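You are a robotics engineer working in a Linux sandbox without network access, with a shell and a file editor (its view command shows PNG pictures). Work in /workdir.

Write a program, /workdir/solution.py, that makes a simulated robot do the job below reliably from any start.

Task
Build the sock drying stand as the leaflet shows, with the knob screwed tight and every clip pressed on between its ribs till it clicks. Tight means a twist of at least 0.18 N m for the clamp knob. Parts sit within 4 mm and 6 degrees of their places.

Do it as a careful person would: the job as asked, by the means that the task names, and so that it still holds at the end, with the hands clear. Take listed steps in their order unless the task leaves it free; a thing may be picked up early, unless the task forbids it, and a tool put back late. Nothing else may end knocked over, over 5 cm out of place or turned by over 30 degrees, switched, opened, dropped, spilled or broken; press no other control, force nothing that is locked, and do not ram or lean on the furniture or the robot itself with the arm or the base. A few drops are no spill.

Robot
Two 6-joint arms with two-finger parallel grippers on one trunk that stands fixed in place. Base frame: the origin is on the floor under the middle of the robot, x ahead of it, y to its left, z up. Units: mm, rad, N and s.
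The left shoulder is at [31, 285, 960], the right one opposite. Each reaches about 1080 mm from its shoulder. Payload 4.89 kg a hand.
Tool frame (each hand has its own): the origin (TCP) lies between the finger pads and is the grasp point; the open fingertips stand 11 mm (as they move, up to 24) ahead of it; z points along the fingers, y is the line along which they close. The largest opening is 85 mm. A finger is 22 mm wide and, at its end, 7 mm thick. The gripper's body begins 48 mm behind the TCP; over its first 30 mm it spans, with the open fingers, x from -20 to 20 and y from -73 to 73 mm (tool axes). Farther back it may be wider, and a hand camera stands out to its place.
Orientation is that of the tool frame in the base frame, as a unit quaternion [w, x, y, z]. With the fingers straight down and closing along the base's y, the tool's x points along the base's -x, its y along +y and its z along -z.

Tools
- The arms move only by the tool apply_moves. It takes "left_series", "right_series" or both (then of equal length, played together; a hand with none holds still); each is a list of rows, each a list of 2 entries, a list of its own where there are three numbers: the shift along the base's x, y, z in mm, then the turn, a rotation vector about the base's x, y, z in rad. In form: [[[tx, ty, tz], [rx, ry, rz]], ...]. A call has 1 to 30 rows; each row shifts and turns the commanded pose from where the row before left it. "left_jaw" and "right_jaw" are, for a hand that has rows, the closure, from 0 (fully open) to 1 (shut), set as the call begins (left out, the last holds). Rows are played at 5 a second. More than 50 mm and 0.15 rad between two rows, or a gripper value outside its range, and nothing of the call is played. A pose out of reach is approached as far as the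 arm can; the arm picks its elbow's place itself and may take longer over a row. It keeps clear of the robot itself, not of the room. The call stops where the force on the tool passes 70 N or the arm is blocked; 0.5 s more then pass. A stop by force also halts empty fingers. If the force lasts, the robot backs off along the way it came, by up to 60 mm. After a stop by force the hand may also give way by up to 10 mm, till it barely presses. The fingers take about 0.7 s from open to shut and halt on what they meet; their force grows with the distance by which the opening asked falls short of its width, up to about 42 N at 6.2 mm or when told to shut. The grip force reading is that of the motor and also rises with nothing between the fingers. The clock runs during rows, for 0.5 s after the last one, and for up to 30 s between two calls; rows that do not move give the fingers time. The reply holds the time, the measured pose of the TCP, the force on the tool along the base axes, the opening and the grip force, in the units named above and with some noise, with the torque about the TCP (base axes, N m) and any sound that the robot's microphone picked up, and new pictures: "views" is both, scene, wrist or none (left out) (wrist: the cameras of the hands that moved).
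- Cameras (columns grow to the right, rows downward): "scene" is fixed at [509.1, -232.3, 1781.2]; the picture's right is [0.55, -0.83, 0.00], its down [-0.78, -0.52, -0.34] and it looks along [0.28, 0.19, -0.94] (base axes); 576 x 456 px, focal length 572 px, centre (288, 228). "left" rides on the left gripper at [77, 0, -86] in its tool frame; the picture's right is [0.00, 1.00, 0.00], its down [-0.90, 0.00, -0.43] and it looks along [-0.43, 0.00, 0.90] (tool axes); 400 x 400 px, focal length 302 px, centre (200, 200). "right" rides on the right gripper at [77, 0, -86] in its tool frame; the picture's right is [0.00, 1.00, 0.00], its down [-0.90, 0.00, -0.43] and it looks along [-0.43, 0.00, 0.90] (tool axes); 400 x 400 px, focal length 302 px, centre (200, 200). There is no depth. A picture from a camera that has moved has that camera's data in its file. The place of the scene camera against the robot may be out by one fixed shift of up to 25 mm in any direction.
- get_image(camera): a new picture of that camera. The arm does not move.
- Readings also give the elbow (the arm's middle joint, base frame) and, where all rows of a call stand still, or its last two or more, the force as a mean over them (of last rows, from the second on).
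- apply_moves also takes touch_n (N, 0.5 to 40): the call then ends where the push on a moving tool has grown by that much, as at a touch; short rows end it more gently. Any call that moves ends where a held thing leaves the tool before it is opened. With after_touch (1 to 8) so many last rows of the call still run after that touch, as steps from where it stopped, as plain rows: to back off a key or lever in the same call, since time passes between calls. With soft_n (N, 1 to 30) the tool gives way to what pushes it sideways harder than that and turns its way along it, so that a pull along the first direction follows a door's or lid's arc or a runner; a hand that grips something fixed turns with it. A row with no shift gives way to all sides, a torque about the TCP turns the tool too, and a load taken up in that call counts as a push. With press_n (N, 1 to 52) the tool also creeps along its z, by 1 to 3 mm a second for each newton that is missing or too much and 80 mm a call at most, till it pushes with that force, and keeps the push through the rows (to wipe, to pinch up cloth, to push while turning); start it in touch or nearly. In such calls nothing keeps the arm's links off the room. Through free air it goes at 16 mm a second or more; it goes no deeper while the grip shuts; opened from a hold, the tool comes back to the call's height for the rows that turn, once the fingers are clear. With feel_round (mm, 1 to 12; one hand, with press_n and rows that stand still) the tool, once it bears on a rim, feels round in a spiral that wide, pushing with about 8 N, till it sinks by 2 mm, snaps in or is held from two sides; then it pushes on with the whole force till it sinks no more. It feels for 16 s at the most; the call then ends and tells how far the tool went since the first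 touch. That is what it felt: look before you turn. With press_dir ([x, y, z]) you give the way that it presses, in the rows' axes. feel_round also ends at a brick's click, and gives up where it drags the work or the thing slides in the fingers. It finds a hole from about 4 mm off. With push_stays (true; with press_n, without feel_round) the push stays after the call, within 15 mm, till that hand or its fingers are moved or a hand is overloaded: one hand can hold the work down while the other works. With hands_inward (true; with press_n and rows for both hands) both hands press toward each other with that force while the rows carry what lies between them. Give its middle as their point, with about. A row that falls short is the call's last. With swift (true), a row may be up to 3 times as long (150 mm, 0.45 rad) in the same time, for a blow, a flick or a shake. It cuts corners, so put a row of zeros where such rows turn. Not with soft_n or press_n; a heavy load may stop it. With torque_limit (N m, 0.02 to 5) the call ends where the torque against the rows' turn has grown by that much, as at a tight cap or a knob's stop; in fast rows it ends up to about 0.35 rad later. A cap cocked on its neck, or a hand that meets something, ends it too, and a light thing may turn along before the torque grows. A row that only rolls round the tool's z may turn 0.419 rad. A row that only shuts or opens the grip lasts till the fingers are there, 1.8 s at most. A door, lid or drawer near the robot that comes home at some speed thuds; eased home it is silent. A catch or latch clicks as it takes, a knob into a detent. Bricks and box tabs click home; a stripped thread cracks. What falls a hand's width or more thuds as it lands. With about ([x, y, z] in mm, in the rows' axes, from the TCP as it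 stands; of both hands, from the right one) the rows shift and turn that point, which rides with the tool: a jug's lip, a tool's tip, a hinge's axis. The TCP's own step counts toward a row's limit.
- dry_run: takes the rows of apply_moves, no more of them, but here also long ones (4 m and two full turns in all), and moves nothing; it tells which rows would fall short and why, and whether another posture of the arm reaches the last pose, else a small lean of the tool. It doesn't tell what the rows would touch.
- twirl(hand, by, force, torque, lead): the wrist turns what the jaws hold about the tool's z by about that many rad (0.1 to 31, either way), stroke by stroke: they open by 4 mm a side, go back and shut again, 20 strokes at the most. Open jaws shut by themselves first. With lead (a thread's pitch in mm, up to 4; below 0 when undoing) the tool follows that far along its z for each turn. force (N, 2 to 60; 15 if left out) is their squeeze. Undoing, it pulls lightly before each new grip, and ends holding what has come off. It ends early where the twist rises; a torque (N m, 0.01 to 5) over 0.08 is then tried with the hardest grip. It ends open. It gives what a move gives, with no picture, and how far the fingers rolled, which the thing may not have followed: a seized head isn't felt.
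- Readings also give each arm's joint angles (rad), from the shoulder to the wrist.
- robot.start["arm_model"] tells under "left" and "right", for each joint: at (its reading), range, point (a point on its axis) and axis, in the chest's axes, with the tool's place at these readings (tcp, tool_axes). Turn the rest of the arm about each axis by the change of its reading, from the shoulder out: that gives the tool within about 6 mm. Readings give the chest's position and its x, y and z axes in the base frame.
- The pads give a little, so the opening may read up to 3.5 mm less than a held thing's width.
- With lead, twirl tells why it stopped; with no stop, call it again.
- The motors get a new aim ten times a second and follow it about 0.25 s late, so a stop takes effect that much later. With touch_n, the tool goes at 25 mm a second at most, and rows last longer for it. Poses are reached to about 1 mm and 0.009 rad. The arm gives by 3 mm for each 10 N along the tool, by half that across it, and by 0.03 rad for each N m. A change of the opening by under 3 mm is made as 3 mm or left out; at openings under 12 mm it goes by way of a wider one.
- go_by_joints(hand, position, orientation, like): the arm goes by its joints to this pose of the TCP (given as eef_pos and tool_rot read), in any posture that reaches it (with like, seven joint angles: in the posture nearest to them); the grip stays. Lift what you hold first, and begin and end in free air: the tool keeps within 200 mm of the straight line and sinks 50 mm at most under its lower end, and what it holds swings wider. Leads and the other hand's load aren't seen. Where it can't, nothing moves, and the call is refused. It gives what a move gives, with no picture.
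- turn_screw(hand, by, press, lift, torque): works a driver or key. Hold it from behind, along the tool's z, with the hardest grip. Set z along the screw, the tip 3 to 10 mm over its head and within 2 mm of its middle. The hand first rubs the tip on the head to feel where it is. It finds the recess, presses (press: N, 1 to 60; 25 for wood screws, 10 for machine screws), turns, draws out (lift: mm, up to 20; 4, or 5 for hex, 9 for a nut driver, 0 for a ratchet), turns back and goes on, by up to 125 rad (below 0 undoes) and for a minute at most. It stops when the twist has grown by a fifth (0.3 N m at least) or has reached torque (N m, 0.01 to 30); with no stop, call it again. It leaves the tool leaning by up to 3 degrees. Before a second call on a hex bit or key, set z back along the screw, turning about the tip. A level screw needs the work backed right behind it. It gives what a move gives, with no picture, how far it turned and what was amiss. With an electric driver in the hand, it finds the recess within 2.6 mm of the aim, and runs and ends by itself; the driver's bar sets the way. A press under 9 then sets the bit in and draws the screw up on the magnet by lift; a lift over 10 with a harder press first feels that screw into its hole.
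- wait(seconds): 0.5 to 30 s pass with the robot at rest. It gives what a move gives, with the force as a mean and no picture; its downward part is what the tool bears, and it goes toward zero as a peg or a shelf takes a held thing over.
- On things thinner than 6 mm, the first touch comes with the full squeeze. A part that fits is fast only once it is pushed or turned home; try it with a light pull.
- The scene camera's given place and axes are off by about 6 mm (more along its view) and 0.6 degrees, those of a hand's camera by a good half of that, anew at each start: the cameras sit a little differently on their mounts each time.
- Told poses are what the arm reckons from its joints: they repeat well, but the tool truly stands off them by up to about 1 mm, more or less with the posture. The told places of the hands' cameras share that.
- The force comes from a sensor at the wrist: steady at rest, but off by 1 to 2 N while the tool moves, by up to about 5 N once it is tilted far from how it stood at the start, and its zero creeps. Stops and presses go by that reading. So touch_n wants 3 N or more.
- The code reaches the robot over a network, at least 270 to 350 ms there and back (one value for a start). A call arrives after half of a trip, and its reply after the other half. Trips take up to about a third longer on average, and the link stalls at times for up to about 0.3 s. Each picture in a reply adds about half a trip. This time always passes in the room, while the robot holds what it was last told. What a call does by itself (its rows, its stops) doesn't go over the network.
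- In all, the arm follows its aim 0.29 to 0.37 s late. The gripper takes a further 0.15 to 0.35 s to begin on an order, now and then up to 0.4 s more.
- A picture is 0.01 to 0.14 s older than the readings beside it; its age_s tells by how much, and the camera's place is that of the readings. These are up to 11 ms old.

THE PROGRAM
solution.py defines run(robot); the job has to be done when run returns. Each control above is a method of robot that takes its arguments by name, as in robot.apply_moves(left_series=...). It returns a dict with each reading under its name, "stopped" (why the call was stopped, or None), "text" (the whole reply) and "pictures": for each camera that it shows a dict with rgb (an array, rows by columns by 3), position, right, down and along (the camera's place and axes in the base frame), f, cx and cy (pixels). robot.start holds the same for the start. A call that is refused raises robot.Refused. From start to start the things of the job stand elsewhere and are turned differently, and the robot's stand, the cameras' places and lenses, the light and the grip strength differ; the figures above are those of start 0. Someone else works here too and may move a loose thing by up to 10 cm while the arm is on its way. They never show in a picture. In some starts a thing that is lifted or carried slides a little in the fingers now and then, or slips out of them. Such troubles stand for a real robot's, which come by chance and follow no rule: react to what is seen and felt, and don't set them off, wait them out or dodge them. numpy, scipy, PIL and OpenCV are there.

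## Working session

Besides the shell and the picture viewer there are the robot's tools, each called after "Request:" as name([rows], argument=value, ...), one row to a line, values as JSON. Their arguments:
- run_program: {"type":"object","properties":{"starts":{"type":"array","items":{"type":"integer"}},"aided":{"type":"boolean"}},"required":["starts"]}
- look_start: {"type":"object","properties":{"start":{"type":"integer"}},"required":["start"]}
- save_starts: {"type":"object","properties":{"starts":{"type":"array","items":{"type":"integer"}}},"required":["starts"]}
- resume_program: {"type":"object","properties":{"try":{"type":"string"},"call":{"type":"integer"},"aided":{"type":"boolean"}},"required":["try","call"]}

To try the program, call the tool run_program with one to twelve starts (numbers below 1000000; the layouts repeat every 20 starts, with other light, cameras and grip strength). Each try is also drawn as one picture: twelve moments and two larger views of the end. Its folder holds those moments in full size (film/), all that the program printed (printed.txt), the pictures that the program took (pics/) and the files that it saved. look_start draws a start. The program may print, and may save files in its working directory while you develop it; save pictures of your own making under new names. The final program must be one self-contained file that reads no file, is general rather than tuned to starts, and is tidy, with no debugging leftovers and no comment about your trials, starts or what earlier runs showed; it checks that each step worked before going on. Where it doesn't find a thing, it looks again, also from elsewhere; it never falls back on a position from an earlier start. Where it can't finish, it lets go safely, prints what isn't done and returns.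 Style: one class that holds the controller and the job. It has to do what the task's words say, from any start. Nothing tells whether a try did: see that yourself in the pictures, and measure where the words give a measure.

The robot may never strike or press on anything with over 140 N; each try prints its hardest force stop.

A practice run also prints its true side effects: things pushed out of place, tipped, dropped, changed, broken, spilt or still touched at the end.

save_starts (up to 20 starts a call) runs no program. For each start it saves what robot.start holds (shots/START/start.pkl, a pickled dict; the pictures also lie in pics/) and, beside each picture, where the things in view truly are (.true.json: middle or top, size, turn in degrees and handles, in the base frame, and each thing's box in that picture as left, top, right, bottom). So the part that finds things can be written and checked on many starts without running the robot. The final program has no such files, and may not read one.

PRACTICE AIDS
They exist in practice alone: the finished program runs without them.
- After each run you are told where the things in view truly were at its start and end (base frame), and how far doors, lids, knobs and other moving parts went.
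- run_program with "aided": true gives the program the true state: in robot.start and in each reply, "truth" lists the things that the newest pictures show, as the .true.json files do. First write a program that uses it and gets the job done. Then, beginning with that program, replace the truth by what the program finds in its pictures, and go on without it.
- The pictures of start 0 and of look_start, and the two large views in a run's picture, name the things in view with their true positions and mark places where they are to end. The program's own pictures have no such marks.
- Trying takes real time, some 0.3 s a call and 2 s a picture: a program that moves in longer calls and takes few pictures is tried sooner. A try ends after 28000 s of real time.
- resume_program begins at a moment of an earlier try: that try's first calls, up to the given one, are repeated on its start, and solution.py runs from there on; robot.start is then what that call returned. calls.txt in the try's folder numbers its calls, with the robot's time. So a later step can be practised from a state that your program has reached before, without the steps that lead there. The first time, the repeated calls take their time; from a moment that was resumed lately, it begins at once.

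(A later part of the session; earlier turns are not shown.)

View /workdir/my/s0.png

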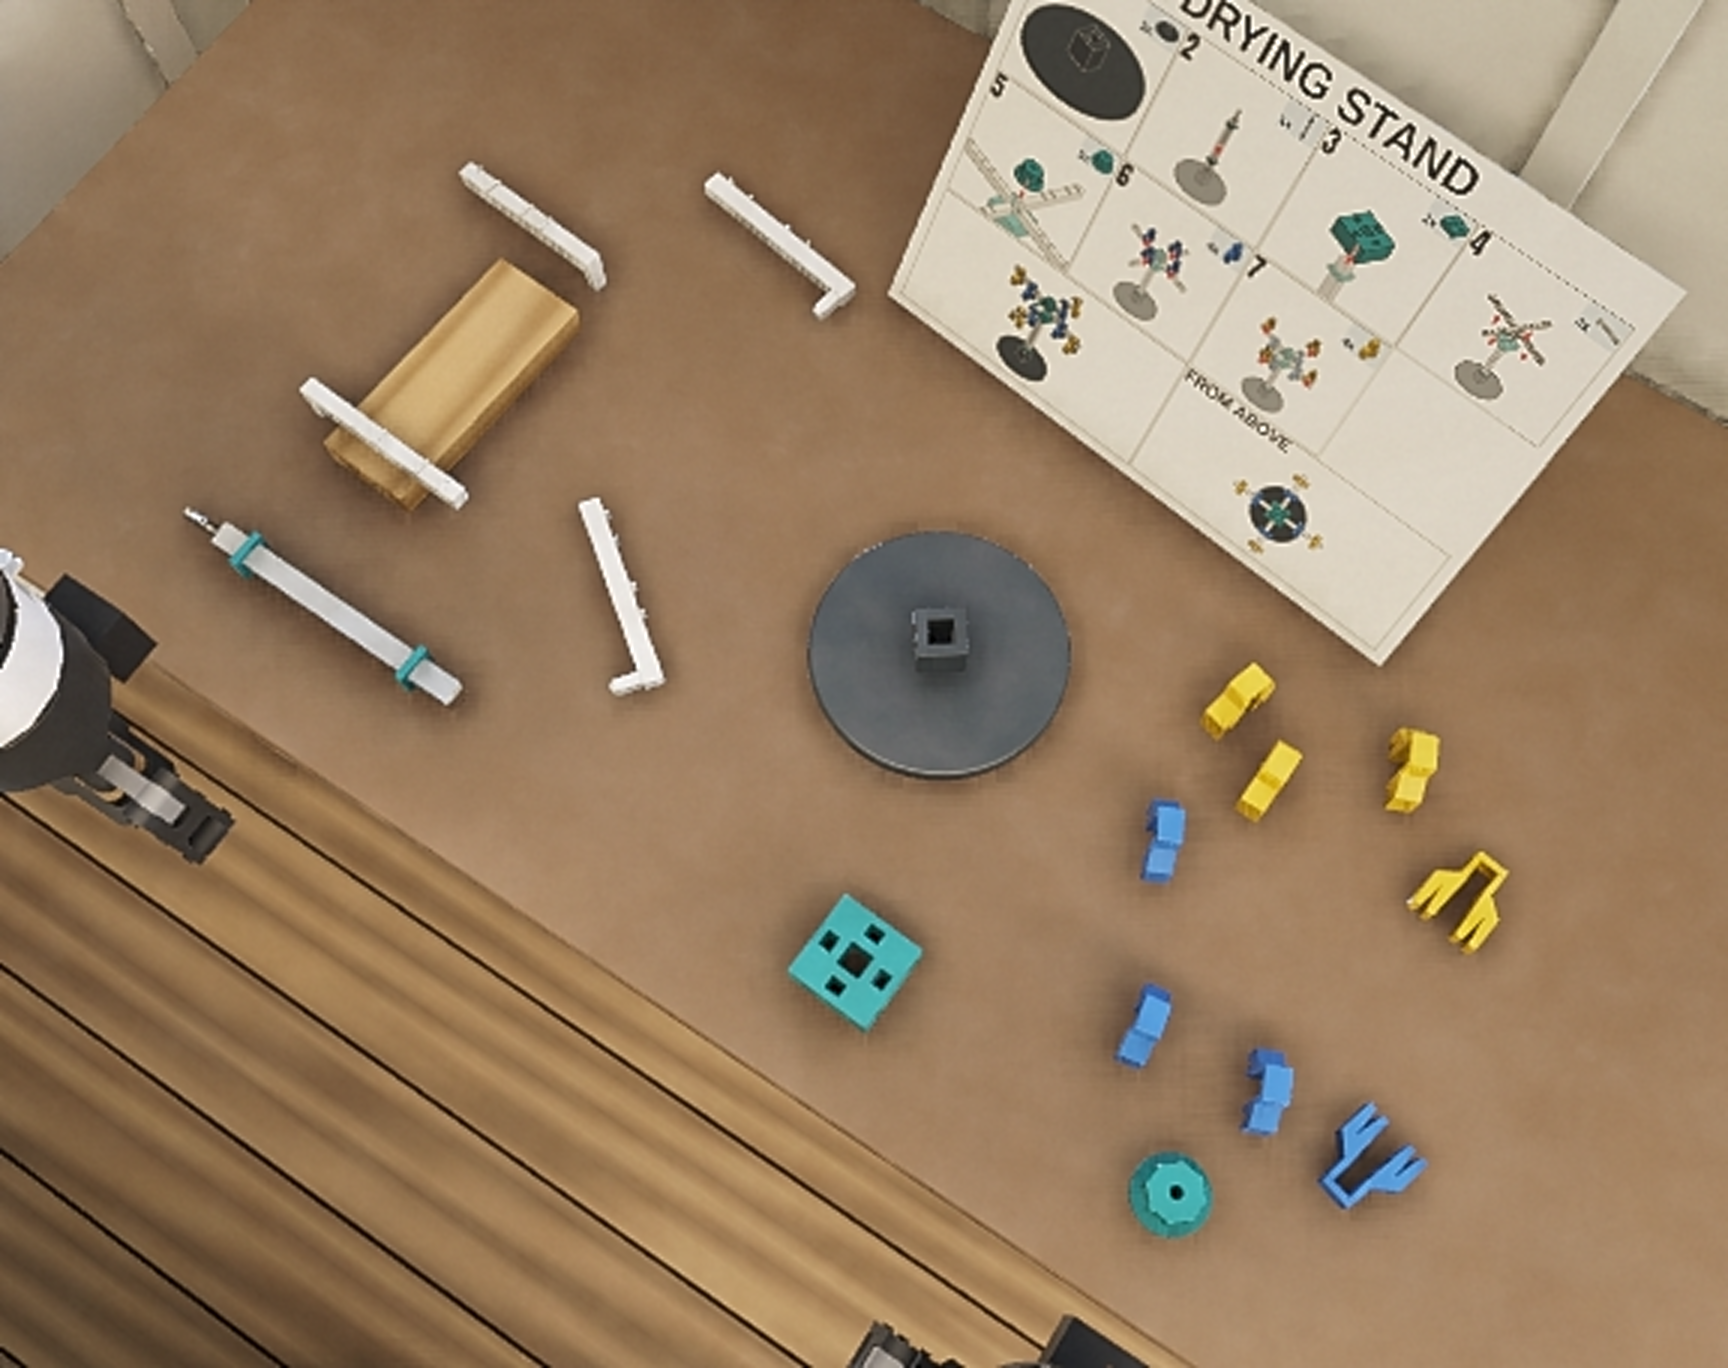

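View /workdir/my/scenes0.png

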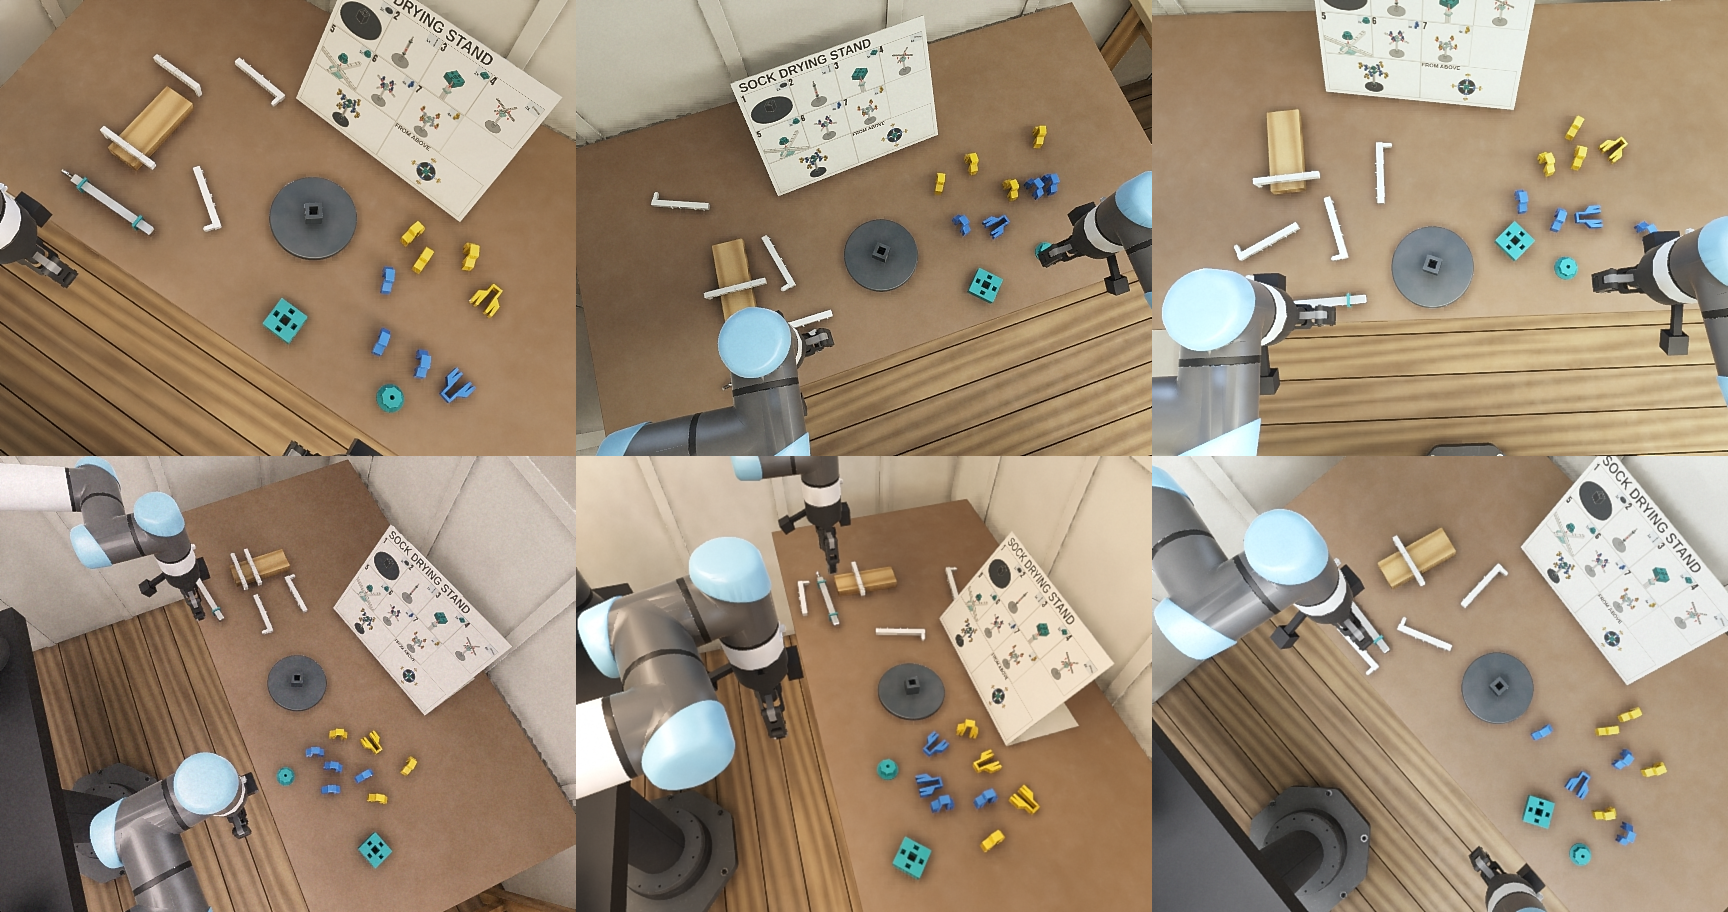

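View /workdir/my/scenes1.png

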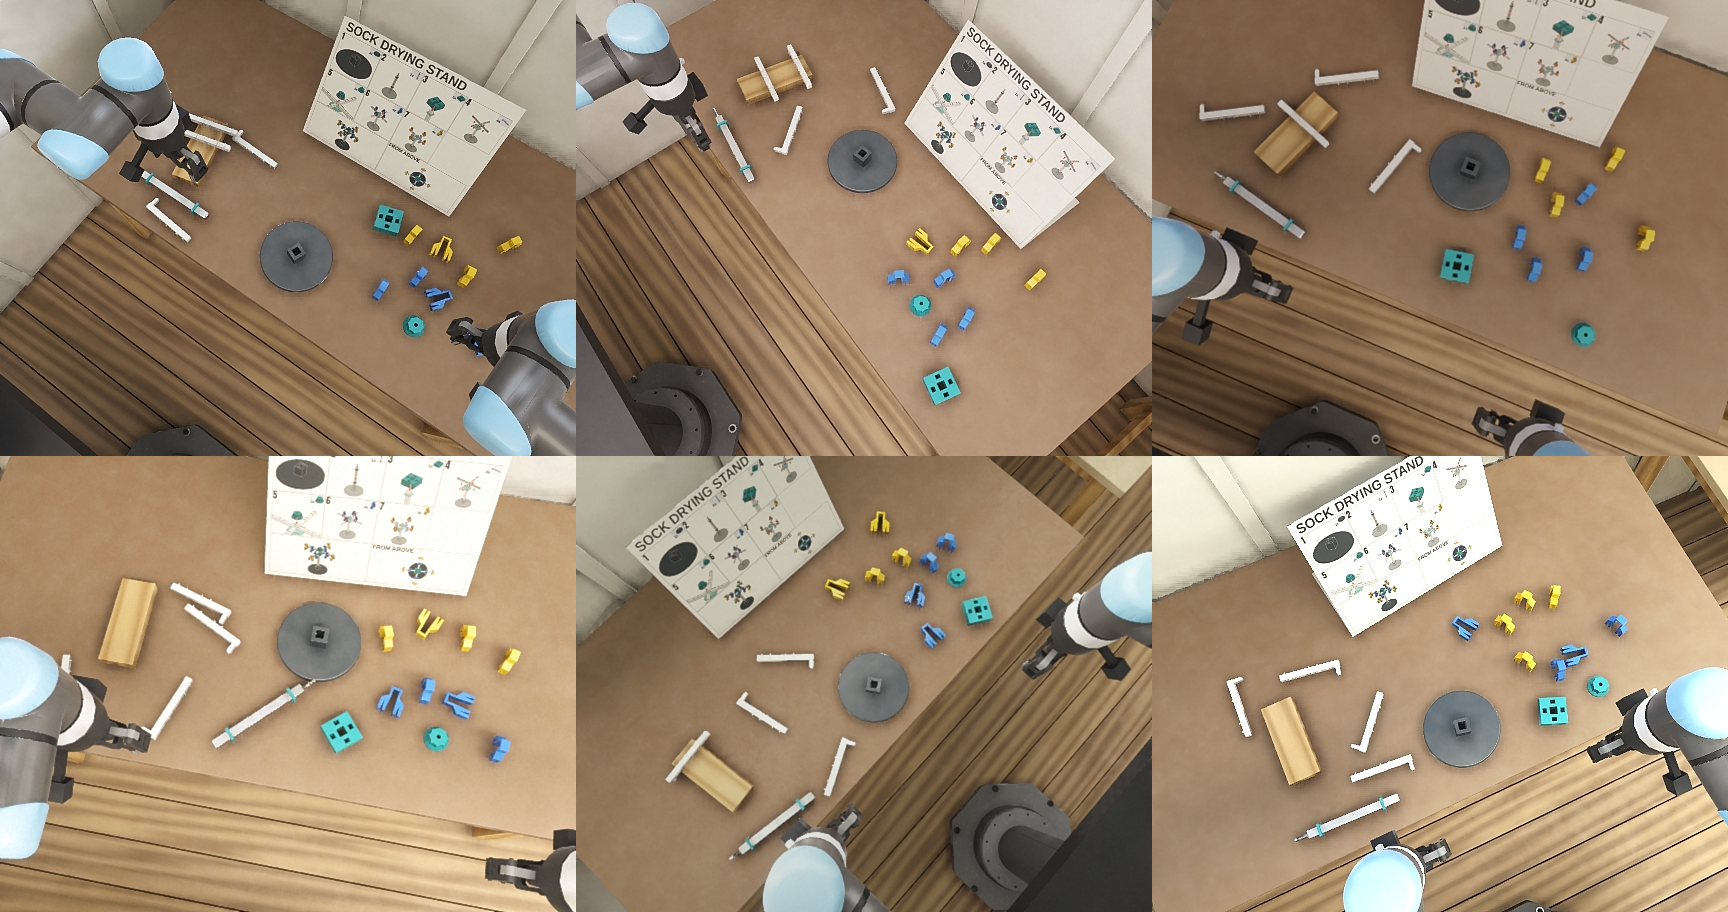

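View /workdir/my/scenes2.png

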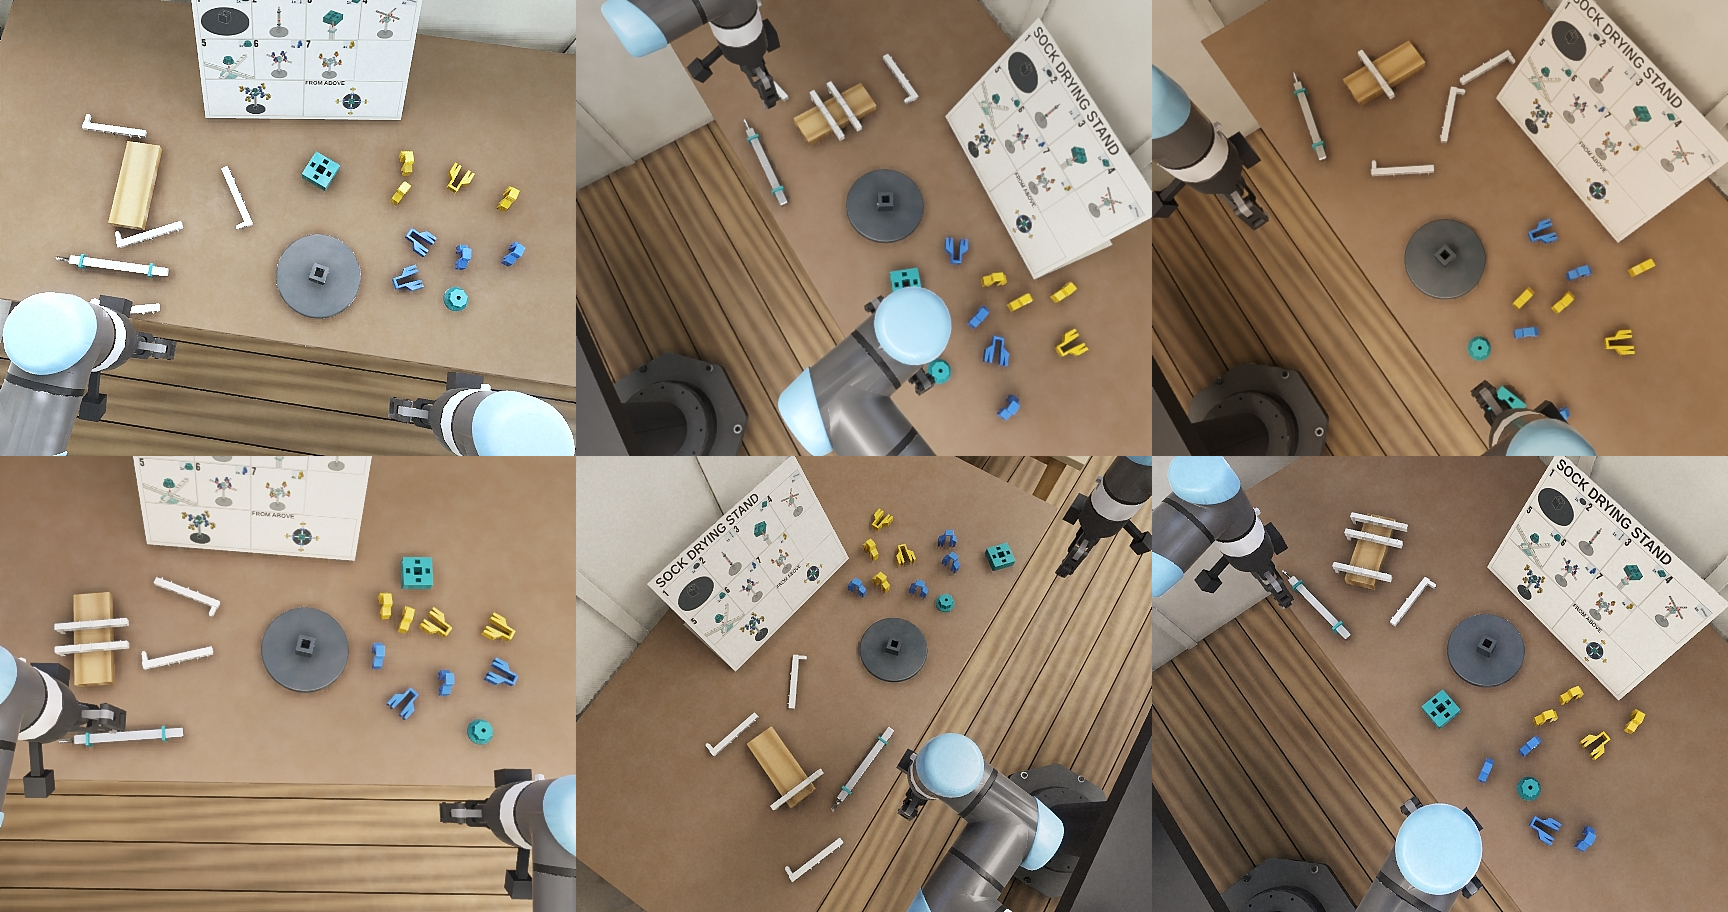

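```bash
cd /workdir; python3 - <<'E'
import json
for s in range(20):
    T={}
    for c in ['scene','left','right']:
        for t in json.load(open(f'shots/{s}/pics/000_{c}.true.json'))['things']:
            T[(t['name'],tuple(t['centre']))]=t
    print('---',s,len(T))
    print('; '.join(f"{t['name'].replace(' sock clip','').replace('stand ','')} {[int(v) for v in t['centre']]} y{t['yaw']:.0f} t{t['tilt']}" for t in T.values()))
    ks=set()
    for t in T.values(): ks|=set(t.keys())
print(ks)
E
ls runs runs/*; cat runs/002_start1/pics/000_scene.json
```

```text
--- 0 16
foot [884, -57, 762] y-145 t0; square pole [690, 296, 753] y89 t90; arm hub [685, -123, 752] y87 t0; arm [799, 325, 762] y-94 t0; arm [799, 145, 746] y54 t90; arm [1078, 207, 746] y80 t90; arm [998, 355, 749] y81 t9; clamp knob [674, -350, 751] y107 t0; blue [851, -239, 766] y-65 t0; blue [747, -287, 766] y-81 t0; blue [752, -365, 766] y-68 t0; blue [750, -435, 748] y-6 t90; yellow [922, -276, 766] y-92 t0; yellow [956, -235, 766] y-107 t0; yellow [975, -344, 766] y-67 t0; yellow [925, -413, 748] y-178 t90
--- 1 16
foot [818, -15, 762] y49 t0; square pole [672, 286, 753] y102 t90; arm hub [674, -211, 752] y-136 t0; arm [1094, 392, 746] y-113 t90; arm [844, 317, 762] y-94 t0; arm [738, 200, 746] y-91 t90; arm [878, 221, 746] y13 t90; clamp knob [702, -377, 751] y156 t0; blue [823, -214, 766] y-76 t0; blue [798, -296, 748] y114 t90; blue [851, -410, 766] y-75 t0; blue [850, -450, 766] y-93 t0; yellow [936, -203, 766] y-116 t0; yellow [959, -293, 766] y-94 t0; yellow [867, -356, 766] y-90 t0; yellow [973, -475, 766] y-111 t0
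--- 2 16
foot [707, 79, 762] y70 t0; square pole [639, 330, 753] y93 t90; arm hub [753, -93, 752] y43 t0; arm [901, 378, 762] y-85 t0; arm [779, 423, 746] y-62 t90; arm [794, 287, 746] y16 t90; arm [914, 176, 746] y-179 t90; clamp knob [694, -198, 751] y-97 t0; blue [794, -187, 766] y-112 t0; blue [837, -112, 766] y-83 t0; blue [799, -253, 748] y-78 t90; blue [759, -367, 766] y-64 t0; yellow [918, -172, 766] y-70 t0; yellow [931, -242, 766] y-108 t0; yellow [998, -240, 766] y-122 t0; yellow [952, -326, 748] y137 t90
--- 3 16
foot [851, 27, 762] y155 t0; square pole [704, 412, 753] y98 t90; arm hub [852, -454, 752] y-72 t0; arm [827, 431, 762] y-92 t0; arm [872, 430, 762] y-92 t0; arm [973, 301, 746] y-88 t90; arm [836, 276, 746] y89 t90; clamp knob [719, -204, 751] y-78 t0; blue [814, -179, 766] y-114 t0; blue [843, -232, 766] y-123 t0; blue [813, -282, 766] y-110 t0; blue [908, -284, 766] y-86 t0; yellow [892, -160, 766] y-118 t0; yellow [970, -216, 748] y112 t90; yellow [1027, -306, 766] y-56 t0; yellow [913, -349, 766] y-122 t0
--- 4 16
foot [849, 9, 762] y-6 t0; square pole [713, 384, 753] y92 t90; arm hub [719, -377, 752] y47 t0; arm [653, 408, 746] y-95 t90; arm [819, 421, 762] y-92 t0; arm [881, 196, 746] y163 t90; arm [1103, 346, 746] y-100 t90; clamp knob [730, -180, 751] y154 t0; blue [850, -153, 748] y39 t90; blue [808, -241, 748] y-174 t90; blue [816, -294, 766] y-95 t0; blue [911, -307, 766] y-85 t0; yellow [938, -140, 766] y-117 t0; yellow [947, -227, 748] y18 t90; yellow [995, -331, 748] y125 t90; yellow [888, -390, 766] y-75 t0
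--- 5 16
foot [820, -38, 762] y180 t0; square pole [691, 315, 753] y86 t90; arm hub [696, -306, 752] y121 t0; arm [629, 255, 746] y91 t90; arm [866, 329, 762] y-102 t0; arm [780, 172, 746] y-64 t90; arm [963, 164, 746] y-174 t90; clamp knob [703, -440, 751] y-116 t0; blue [825, -182, 766] y-103 t0; blue [810, -325, 748] y-156 t90; blue [919, -349, 766] y-82 t0; blue [808, -469, 766] y-66 t0; yellow [940, -280, 766] y-125 t0; yellow [1005, -288, 766] y-108 t0; yellow [957, -412, 766] y-108 t0; yellow [804, -407, 766] y-121 t0
--- 6 16
foot [742, 38, 762] y-24 t0; square pole [700, 381, 753] y90 t90; arm hub [936, -94, 752] y-163 t0; arm [647, 335, 746] y-96 t90; arm [917, 277, 746] y-93 t90; arm [855, 390, 762] y-77 t0; arm [899, 400, 762] y-77 t0; clamp knob [756, -268, 751] y-71 t0; blue [781, -164, 766] y-89 t0; blue [855, -220, 766] y-96 t0; blue [842, -283, 748] y150 t90; blue [805, -402, 748] y49 t90; yellow [935, -160, 766] y-99 t0; yellow [950, -234, 748] y-161 t90; yellow [918, -309, 766] y-86 t0; yellow [1040, -358, 766] y-125 t0
--- 7 16
foot [876, 112, 762] y-166 t0; square pole [649, 337, 753] y81 t90; arm hub [687, -407, 752] y76 t0; arm [783, 293, 746] y38 t90; arm [816, 434, 762] y-102 t0; arm [1033, 247, 746] y75 t90; arm [904, 415, 762] y-102 t0; clamp knob [763, -249, 751] y-118 t0; blue [759, -174, 766] y-122 t0; blue [841, -236, 766] y-99 t0; blue [751, -323, 766] y-68 t0; blue [821, -332, 766] y-67 t0; yellow [855, -140, 748] y111 t90; yellow [920, -200, 766] y-85 t0; yellow [979, -238, 766] y-82 t0; yellow [1001, -359, 766] y-84 t0
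--- 8 16
foot [906, -99, 762] y-89 t0; square pole [675, 276, 753] y77 t90; arm hub [710, -150, 752] y-79 t0; arm [851, 47, 746] y164 t90; arm [1005, 227, 746] y-60 t90; arm [862, 257, 762] y-110 t0; arm [839, 420, 746] y-60 t90; clamp knob [680, -434, 751] y-54 t0; blue [813, -244, 766] y-79 t0; blue [763, -296, 766] y-83 t0; blue [821, -380, 766] y-81 t0; blue [949, -339, 766] y-110 t0; yellow [963, -238, 766] y-87 t0; yellow [905, -290, 766] y-76 t0; yellow [1043, -367, 766] y-93 t0; yellow [907, -479, 766] y-77 t0
--- 9 16
foot [902, 94, 762] y179 t0; square pole [736, 171, 753] y34 t90; arm hub [723, 21, 752] y39 t0; arm [716, 362, 746] y-19 t90; arm [712, 580, 746] y10 t90; arm [889, 317, 746] y63 t90; arm [940, 352, 746] y73 t90; clamp knob [746, -160, 751] y-92 t0; blue [804, -67, 748] y177 t90; blue [835, -127, 766] y-90 t0; blue [823, -192, 748] y-92 t90; blue [745, -273, 766] y-96 t0; yellow [929, -36, 766] y-71 t0; yellow [974, -115, 748] y-13 t90; yellow [959, -194, 766] y-85 t0; yellow [924, -279, 766] y-108 t0
--- 10 16
foot [727, 19, 762] y33 t0; square pole [674, 411, 753] y81 t90; arm hub [671, -293, 752] y-123 t0; arm [654, 212, 746] y116 t90; arm [924, 120, 746] y45 t90; arm [872, 243, 746] y-168 t90; arm [921, 429, 762] y-83 t0; clamp knob [765, -327, 751] y-163 t0; blue [714, -172, 748] y-175 t90; blue [809, -222, 748] y130 t90; blue [839, -303, 766] y-90 t0; blue [842, -372, 766] y-66 t0; yellow [964, -99, 748] y-149 t90; yellow [911, -182, 766] y-61 t0; yellow [1004, -302, 748] y140 t90; yellow [897, -264, 766] y-75 t0
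--- 11 16
foot [740, -69, 762] y168 t0; square pole [667, 230, 753] y88 t90; arm hub [690, -265, 752] y-22 t0; arm [725, 125, 746] y85 t90; arm [842, 112, 746] y-40 t90; arm [994, 189, 746] y81 t90; arm [989, 352, 746] y179 t90; clamp knob [698, -387, 751] y-126 t0; blue [952, -175, 748] y-138 t90; blue [768, -320, 766] y-100 t0; blue [785, -374, 748] y91 t90; blue [805, -490, 766] y-71 t0; yellow [816, -261, 766] y-62 t0; yellow [915, -259, 766] y-61 t0; yellow [929, -393, 766] y-120 t0; yellow [947, -327, 766] y-55 t0
--- 12 16
foot [740, -21, 762] y79 t0; square pole [698, 390, 753] y91 t90; arm hub [957, 5, 752] y-23 t0; arm [875, 176, 746] y32 t90; arm [995, 454, 746] y-90 t90; arm [622, 350, 746] y-76 t90; arm [780, 335, 746] y-63 t90; clamp knob [735, -298, 751] y-73 t0; blue [757, -196, 748] y-54 t90; blue [842, -213, 748] y-107 t90; blue [818, -299, 766] y-89 t0; blue [840, -399, 766] y-113 t0; yellow [934, -165, 766] y-120 t0; yellow [1001, -169, 766] y-75 t0; yellow [984, -281, 748] y-14 t90; yellow [954, -382, 766] y-110 t0
--- 13 16
foot [821, 80, 762] y61 t0; square pole [645, 308, 753] y84 t90; arm hub [763, -92, 752] y67 t0; arm [763, 494, 746] y-81 t90; arm [819, 325, 762] y-90 t0; arm [864, 325, 762] y-90 t0; arm [1018, 336, 746] y89 t90; clamp knob [726, -272, 751] y131 t0; blue [893, -87, 748] y65 t90; blue [852, -225, 766] y-73 t0; blue [846, -299, 748] y-122 t90; blue [800, -396, 766] y-69 t0; yellow [922, -181, 766] y-117 t0; yellow [942, -246, 766] y-96 t0; yellow [1031, -276, 766] y-85 t0; yellow [976, -368, 748] y7 t90
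--- 14 16
foot [753, -15, 762] y97 t0; square pole [701, 430, 753] y74 t90; arm hub [669, -319, 752] y-74 t0; arm [800, 205, 746] y-33 t90; arm [878, 415, 762] y-92 t0; arm [964, 240, 746] y-137 t90; arm [1099, 283, 746] y177 t90; clamp knob [698, -203, 751] y58 t0; blue [948, -94, 748] y-8 t90; blue [791, -234, 766] y-121 t0; blue [953, -206, 766] y-112 t0; blue [741, -388, 766] y-111 t0; yellow [830, -177, 766] y-82 t0; yellow [889, -231, 766] y-83 t0; yellow [1065, -274, 766] y-101 t0; yellow [927, -359, 748] y-22 t90
--- 15 16
foot [857, -79, 762] y-102 t0; square pole [680, 261, 753] y95 t90; arm hub [1017, -300, 752] y-90 t0; arm [844, 167, 746] y-76 t90; arm [847, 324, 762] y-84 t0; arm [891, 328, 762] y-84 t0; arm [961, 158, 746] y69 t90; clamp knob [702, -413, 751] y-166 t0; blue [844, -218, 766] y-91 t0; blue [757, -271, 748] y149 t90; blue [793, -346, 766] y-90 t0; blue [812, -460, 748] y74 t90; yellow [946, -234, 766] y-84 t0; yellow [918, -275, 766] y-105 t0; yellow [911, -339, 748] y64 t90; yellow [903, -461, 748] y71 t90
--- 16 16
foot [768, -37, 762] y15 t0; square pole [675, 254, 753] y86 t90; arm hub [665, -408, 752] y140 t0; arm [773, 372, 762] y-111 t0; arm [663, 471, 746] y-111 t90; arm [984, 345, 746] y-104 t90; arm [923, 161, 746] y120 t90; clamp knob [722, -218, 751] y-105 t0; blue [933, -126, 766] y-87 t0; blue [796, -207, 766] y-78 t0; blue [764, -320, 766] y-99 t0; blue [806, -373, 766] y-60 t0; yellow [889, -172, 766] y-100 t0; yellow [963, -239, 766] y-110 t0; yellow [884, -281, 748] y150 t90; yellow [991, -335, 748] y-83 t90
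--- 17 16
foot [884, 171, 762] y23 t0; square pole [651, 491, 753] y96 t90; arm hub [722, 124, 752] y-88 t0; arm [777, 481, 762] y-52 t0; arm [827, 359, 746] y-163 t90; arm [848, 536, 762] y-52 t0; arm [884, 563, 762] y-52 t0; clamp knob [762, -114, 751] y-4 t0; blue [818, -51, 766] y-89 t0; blue [715, -33, 766] y-63 t0; blue [734, -190, 748] y-58 t90; blue [782, -254, 766] y-71 t0; yellow [881, -27, 766] y-111 t0; yellow [957, -24, 766] y-107 t0; yellow [932, -131, 748] y-171 t90; yellow [1021, -144, 766] y-66 t0
--- 18 16
foot [764, 12, 762] y-104 t0; square pole [678, 381, 753] y70 t90; arm hub [688, -158, 752] y-8 t0; arm [859, 189, 746] y156 t90; arm [825, 379, 762] y-106 t0; arm [868, 366, 762] y-106 t0; arm [912, 354, 762] y-106 t0; clamp knob [732, -294, 751] y104 t0; blue [925, -64, 766] y-88 t0; blue [883, -183, 766] y-87 t0; blue [843, -263, 766] y-71 t0; blue [802, -316, 766] y-59 t0; yellow [921, -132, 766] y-111 t0; yellow [1019, -211, 766] y-87 t0; yellow [1018, -302, 766] y-55 t0; yellow [795, -408, 748] y-124 t90
--- 19 16
foot [777, 97, 762] y-131 t0; square pole [665, 387, 753] y106 t90; arm hub [857, -80, 752] y156 t0; arm [803, 514, 746] y171 t90; arm [850, 266, 746] y-8 t90; arm [893, 378, 762] y-90 t0; arm [938, 378, 762] y-90 t0; clamp knob [661, -199, 751] y57 t0; blue [940, -120, 766] y-80 t0; blue [826, -214, 766] y-118 t0; blue [730, -308, 766] y-73 t0; blue [840, -295, 766] y-107 t0; yellow [976, -186, 766] y-65 t0; yellow [908, -241, 766] y-100 t0; yellow [1047, -242, 766] y-113 t0; yellow [797, -409, 766] y-123 t0
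{'foot_top_z', 'box', 'tilt', 'size', 'centre', 'name', 'yaw'}
runs:
002_start1

runs/002_start1:
pics
{"position": [565.3, 119.5, 1878.9], "right": [-0.3211, -0.9471, 0.0], "down": [-0.906, 0.3072, -0.2911], "along": [0.2757, -0.0935, -0.9567], "f": 507.9, "cx": 288.0, "cy": 228.0, "age_s": 0.045}
```

View /workdir/runs/002_start1/pics/000_scene.png

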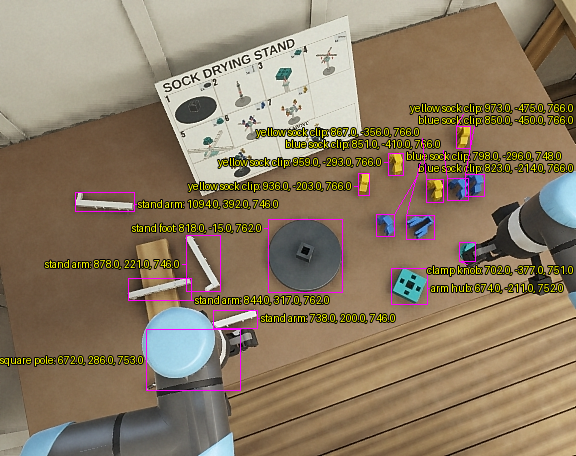

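```bash
cd /workdir; cat > my/base.py <<'E'
import numpy as np, cv2, pickle
from scipy.spatial.transform import Rotation as Rot
def q2R(q): return Rot.from_quat([q[1],q[2],q[3],q[0]]).as_matrix()
def R2q(R):
    q=Rot.from_matrix(R).as_quat(); return [float(q[3]),float(q[0]),float(q[1]),float(q[2])]
def rv(v): return Rot.from_rotvec(v).as_matrix()
def rz(a): return rv([0,0,a])
def unit(v): v=np.asarray(v,float); return v/np.linalg.norm(v)
DOWN=np.diag([-1.,1,-1])
CAM_P=np.array([77.,0,-86]); 
CAM_R=np.array([[0,1,0],[-.9028,0,-.43],[-.43,0,.9028]]).T
def cam_pose(pos,target,camdown):
    a=unit(np.array(target,float)-pos); d=unit(np.array(camdown,float)-a*np.dot(a,camdown)); r=np.cross(d,a)
    R=np.array([r,d,a]).T@CAM_R.T
    R=Rot.from_matrix(R).as_matrix()
    return np.array(pos,float)-R@CAM_P,R
class C:
    def __init__(s,robot):
        s.r=robot; s.last=robot.start; s.shots=[]
    def pose(s,h): return np.array(s.last[h+'_eef_pos']),q2R(s.last[h+'_tool_rot'])
    def call(s,name,**k):
        s.last=getattr(s.r,name)(**k); return s.last
    def move(s,h,p,R=None,step=45,ang=.14,jaw=None,tail=0,**k):
        p0,R0=s.pose(h)
        if R is None: R=R0
        d=np.array(p,float)-p0; w=Rot.from_matrix(R@R0.T).as_rotvec()
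        n=max(1,int(np.ceil(max(np.linalg.norm(d)/step,np.linalg.norm(w)/ang))))
        rows=[[list(map(float,d/n)),list(map(float,w/n))]]*n+[[[0,0,0],[0,0,0]]]*tail
        if jaw is not None: k[h+'_jaw']=jaw
        while rows:
            r=s.call('apply_moves',**{h+'_series':rows[:30]},**k); rows=rows[30:]
            if r['stopped']: print('stopped',r['stopped']); break
        return r
    def snap(s,c,tag=''):
        r=s.r.get_image(camera=c); 
        s.shots.append(dict(tag=tag,cam=c,pic=r['pictures'][c],truth=r.get('truth'),state={k:v for k,v in s.last.items() if k not in('pictures',)}))
        return r['pictures'][c]
    def save(s): pickle.dump(s.shots,open('shots.pkl','wb'))
E
cat > my/e1.py <<'E'
def run(robot):
    c=C(robot)
    print(robot.start.get('truth'))
    def look(h,pos,tgt,down,tag):
        p,R=cam_pose(np.array(pos,float),tgt,down)
        r=c.move(h,p,R,tail=2)
        print(tag,p.round(1),r[h+'_eef_pos'],r['time_s'],r[h+'_joint angles'])
        c.snap(h,tag)
    h='right'
    c.move(h,[700,-200,1050])
    print(c.last['text'])
    for y in (0,-110,-220):
        look(h,[900,y,1130],[1170,y,930],[1,0,1],'leaf')
    for y in (-220,-110,0):
        look(h,[880,y,1020],[1110,y,820],[1,0,1],'leaf')
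    look(h,[800,-57,940],[884,-57,770],[1,0,0],'foot')
    look(h,[620,-123,910],[685,-123,760],[1,0,0],'hub')
    look(h,[610,-350,910],[674,-350,760],[1,0,0],'knob')
    look(h,[690,-435,905],[750,-435,750],[1,0,0],'lying')
    look(h,[690,-287,940],[747,-287,770],[1,0,0],'standing')
    c.move(h,[600,-400,1050],DOWN)
    h='left'
    look(h,[620,230,910],[690,230,750],[1,0,0],'pole')
    look(h,[620,370,910],[690,370,750],[1,0,0],'pole')
    look(h,[720,325,930],[799,325,770],[1,0,0],'arm')
    look(h,[730,145,910],[799,145,750],[1,0,0],'arm')
    c.save()
E
cat my/base.py my/e1.py > solution.py
python3 - <<'E'
import pickle,numpy as np
d=pickle.load(open('shots/0/start.pkl','rb'))['pictures']['scene']
def ray(u,v): return d['along']+d['right']*(u-288)/d['f']+d['down']*(v-228)/d['f']
for u,v in [(297,98),(460,221)]:
    r=ray(u,v); print(d['position']+r*(740-d['position'][2])/r[2])
for z in (900,950,1000,1050):
    r=ray(562,97); print(d['position']+r*(z-d['position'][2])/r[2])
E
```

```text
[1077.64829387  121.53183215  740.        ]
[1020.73494541 -294.51389959  740.        ]
[1253.48451319 -326.3521144   900.        ]
[1211.24753445 -321.01552144  950.        ]
[1169.01055572 -315.67892847 1000.        ]
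[1126.77357699 -310.34233551 1050.        ]
```

Request:
run_program(starts=[0], aided=true)

```text
start 0: the program ran to its end; ended at 43 s after 32 calls; force stops 0; side effects: none; picture: runs/003_start0/film.png
truly, at the start (base frame, mm): stand foot middle [884.0, -57.0, 762.0], turned -145.0 degrees; square pole middle [690.0, 296.0, 753.0], turned 89.0 degrees; arm hub middle [685.0, -123.0, 752.0], turned 87.0 degrees; stand arm middle [799.0, 325.0, 762.0], turned -94.0 degrees; stand arm middle [799.0, 145.0, 746.0], turned 54.0 degrees; stand arm middle [1078.0, 207.0, 746.0], turned 80.0 degrees; stand arm middle [998.0, 355.0, 749.0], turned 81.0 degrees; clamp knob middle [674.0, -350.0, 751.0], turned 107.0 degrees; blue sock clip middle [851.0, -239.0, 766.0], turned -65.0 degrees; blue sock clip middle [747.0, -287.0, 766.0], turned -81.0 degrees; blue sock clip middle [752.0, -365.0, 766.0], turned -68.0 degrees; blue sock clip middle [750.0, -435.0, 748.0], turned -6.0 degrees; yellow sock clip middle [922.0, -276.0, 766.0], turned -92.0 degrees; yellow sock clip middle [956.0, -235.0, 766.0], turned -107.0 degrees; yellow sock clip middle [975.0, -344.0, 766.0], turned -67.0 degrees; yellow sock clip middle [925.0, -413.0, 748.0], turned -178.0 degrees
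truly, at the end (base frame, mm): stand foot middle [884.0, -57.0, 762.0], turned -145.0 degrees; square pole middle [690.0, 296.0, 753.0], turned 89.0 degrees; arm hub middle [685.0, -123.0, 752.0], turned 87.0 degrees; stand arm middle [799.0, 325.0, 762.0], turned -94.0 degrees; stand arm middle [799.0, 145.0, 746.0], turned 54.0 degrees; stand arm middle [1078.0, 207.0, 746.0], turned 80.0 degrees; stand arm middle [998.0, 355.0, 749.0], turned 81.0 degrees; clamp knob middle [674.0, -350.0, 751.0], turned 107.0 degrees; blue sock clip middle [851.0, -239.0, 766.0], turned -65.0 degrees; blue sock clip middle [747.0, -287.0, 766.0], turned -81.0 degrees; blue sock clip middle [752.0, -365.0, 766.0], turned -68.0 degrees; blue sock clip middle [750.0, -435.0, 748.0], turned -6.0 degrees; yellow sock clip middle [922.0, -276.0, 766.0], turned -92.0 degrees; yellow sock clip middle [956.0, -235.0, 766.0], turned -107.0 degrees; yellow sock clip middle [975.0, -344.0, 766.0], turned -67.0 degrees; yellow sock clip middle [925.0, -413.0, 748.0], turned -178.0 degrees
': [740.0, 793.0]}, {'name': 'yellow sock clip', 'centre': [925.0, -413.0, 748.0], 'size': [16.0, 46.0, 53.0], 'yaw': -178.0, 'tilt': 90, 'foot_top_z': [740.0, 756.0]}]
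time_s: 1.9
left_eef_pos: [531.3, 179.7, 1017.2]
left_tool_rot: [0.001, 0.0, 1.0, 0.0]
left_contact_force: [0.6, 0.3, -0.4]
left_wrist_torque: [-0.05, 0.09, 0.01]
left_opening: 85.1
left_grasp_force: 0.0
left_joint angles: [0.215, 0.093, 0.0, 1.799, 1.894, 1.571, 0.215]
left_elbow: [96.9, 405.2, 1382.9]
right_eef_pos: [700.3, -199.7, 1049.3]
right_tool_rot: [-0.001, 0.0, 1.0, -0.001]
right_contact_force: [0.3, -0.1, -0.2]
right_wrist_torque: [0.02, 0.02, 0.01]
right_opening: 85.1
right_grasp_force: 0.0
right_joint angles: [0.133, 0.426, 0.0, 1.286, 1.71, 1.573, 0.133]
right_elbow: [233.0, -389.8, 1346.9]
right joints allow a turn about the tool's z of: [2.793, -3.142]
chest position: [0.2, 0.2, 959.8]
chest axes: [[1.0, 0.0001, -0.0001], [-0.0001, 1.0, 0.0], [0.0001, 0.0, 1.0]]
leaf [1008.4   -0.  1090.2] [923.1, -54.8, 1079.3] 4.3 [0.281, 1.143, 0.0, 0.073, 1.566, 1.667, 0.267]
leaf [1008.4 -110.  1090.2] [931.4, -61.5, 1079.3] 6.0 [0.272, 1.173, 0.0, 0.019, 1.559, 1.669, 0.257]
leaf [1008.4 -220.  1090.2] [1008.5, -220.5, 1090.4] 8.6 [0.079, 1.14, 0.0, 0.122, 1.751, 1.607, 0.065]
leaf [ 984.9 -220.   971.9] [985.0, -219.1, 971.7] 11.0 [0.079, 1.009, 0.0, 0.644, 2.061, 1.597, 0.07]
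leaf [ 984.9 -110.   971.9] [984.6, -109.9, 972.1] 13.4 [0.208, 1.168, 0.0, 0.33, 1.901, 1.66, 0.194]
leaf [984.9   0.  971.9] [983.8, -73.9, 971.7] 15.3 [0.246, 1.279, 0.0, 0.108, 1.798, 1.667, 0.222]
foot [878.2 -57.  855.1] [878.1, -57.2, 855.5] 17.9 [0.267, 1.173, 0.0, 0.471, 1.653, 1.574, 0.272]
hub [ 693.9 -123.   821.3] [694.1, -123.0, 821.2] 20.7 [0.243, 0.693, 0.0, 1.477, 2.133, 1.562, 0.241]
knob [ 683.4 -350.   820.9] [683.1, -350.0, 820.8] 23.7 [-0.101, 0.557, 0.0, 1.721, 2.236, 1.576, -0.103]
lying [ 760.3 -435.   813.5] [760.3, -435.0, 813.4] 26.1 [-0.208, 0.719, 0.0, 1.442, 2.089, 1.588, -0.209]
standing [ 756.1 -287.   845.3] [756.1, -286.3, 845.5] 28.7 [-0.002, 0.716, 0.0, 1.342, 1.939, 1.569, -0.002]
pole [694.2 230.  821.6] [694.7, 230.3, 822.1] 34.1 [0.087, 0.618, 0.0, 1.609, 2.194, 1.571, 0.087]
pole [694.2 370.  821.6] [694.0, 369.8, 821.8] 36.7 [-0.131, 0.569, 0.0, 1.698, 2.236, 1.576, -0.133]
arm [798.2 325.  845.1] [797.9, 324.6, 845.2] 39.1 [-0.054, 0.735, 0.0, 1.34, 2.091, 1.569, -0.054]
arm [803.7 145.  821.2] [804.0, 145.3, 820.6] 42.0 [0.182, 0.897, 0.0, 1.091, 1.951, 1.566, 0.183]
```

```bash
cd /workdir; ls runs/003_start0 runs/003_start0/pics; cat runs/003_start0/calls.txt | head -20; cat > my/mont.py <<'E'
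import sys,pickle,cv2,numpy as np
# mont.py shots.pkl out scale cols idx...
S=pickle.load(open(sys.argv[1],'rb')); sc=float(sys.argv[3]); cols=int(sys.argv[4])
idx=[int(a) for a in sys.argv[5:]] or range(len(S))
ims=[]
for i in idx:
    im=S[i]['pic']['rgb'][...,::-1]
    im=cv2.resize(im,(int(400*sc),int(400*sc)),interpolation=cv2.INTER_CUBIC).copy()
    cv2.putText(im,f"{i} {S[i]['tag']}",(5,15),0,.5,(0,0,255),1); ims.append(im)
while len(ims)%cols: ims.append(np.zeros_like(ims[0]))
cv2.imwrite(sys.argv[2],np.vstack([np.hstack(ims[k:k+cols]) for k in range(0,len(ims),cols)]))
E
python3 my/mont.py runs/003_start0/shots.pkl my/a.png 2 2 1 2 3 5; python3 -c "
import cv2;a=cv2.imread('my/a.png');cv2.imwrite('my/a.png',a[::-1,::-1])"
```

```text
runs/003_start0:
calls.txt
film
film.png
pics
printed.txt
shots.pkl
solution.py

runs/003_start0/pics:
000_left.json
000_left.png
000_right.json
000_right.png
000_scene.json
000_scene.png
003_right.json
003_right.png
006_right.json
006_right.png
008_right.json
008_right.png
011_right.json
011_right.png
013_right.json
013_right.png
015_right.json
015_right.png
018_right.json
018_right.png
020_right.json
020_right.png
023_right.json
023_right.png
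025_right.json
025_right.png
028_right.json
028_right.png
032_left.json
032_left.png
034_left.json
034_left.png
037_left.json
037_left.png
039_left.json
039_left.png
1 1.9 s apply_moves
2 4.3 s apply_moves
3 4.6 s get_image
4 6.0 s apply_moves
5 6.2 s get_image
6 8.6 s apply_moves
7 8.8 s get_image
8 11.0 s apply_moves
9 11.2 s get_image
10 13.4 s apply_moves
11 13.7 s get_image
12 15.3 s apply_moves
13 15.6 s get_image
14 17.9 s apply_moves
15 18.2 s get_image
16 20.7 s apply_moves
17 21.0 s get_image
18 23.7 s apply_moves
19 24.0 s get_image
20 26.1 s apply_moves
```

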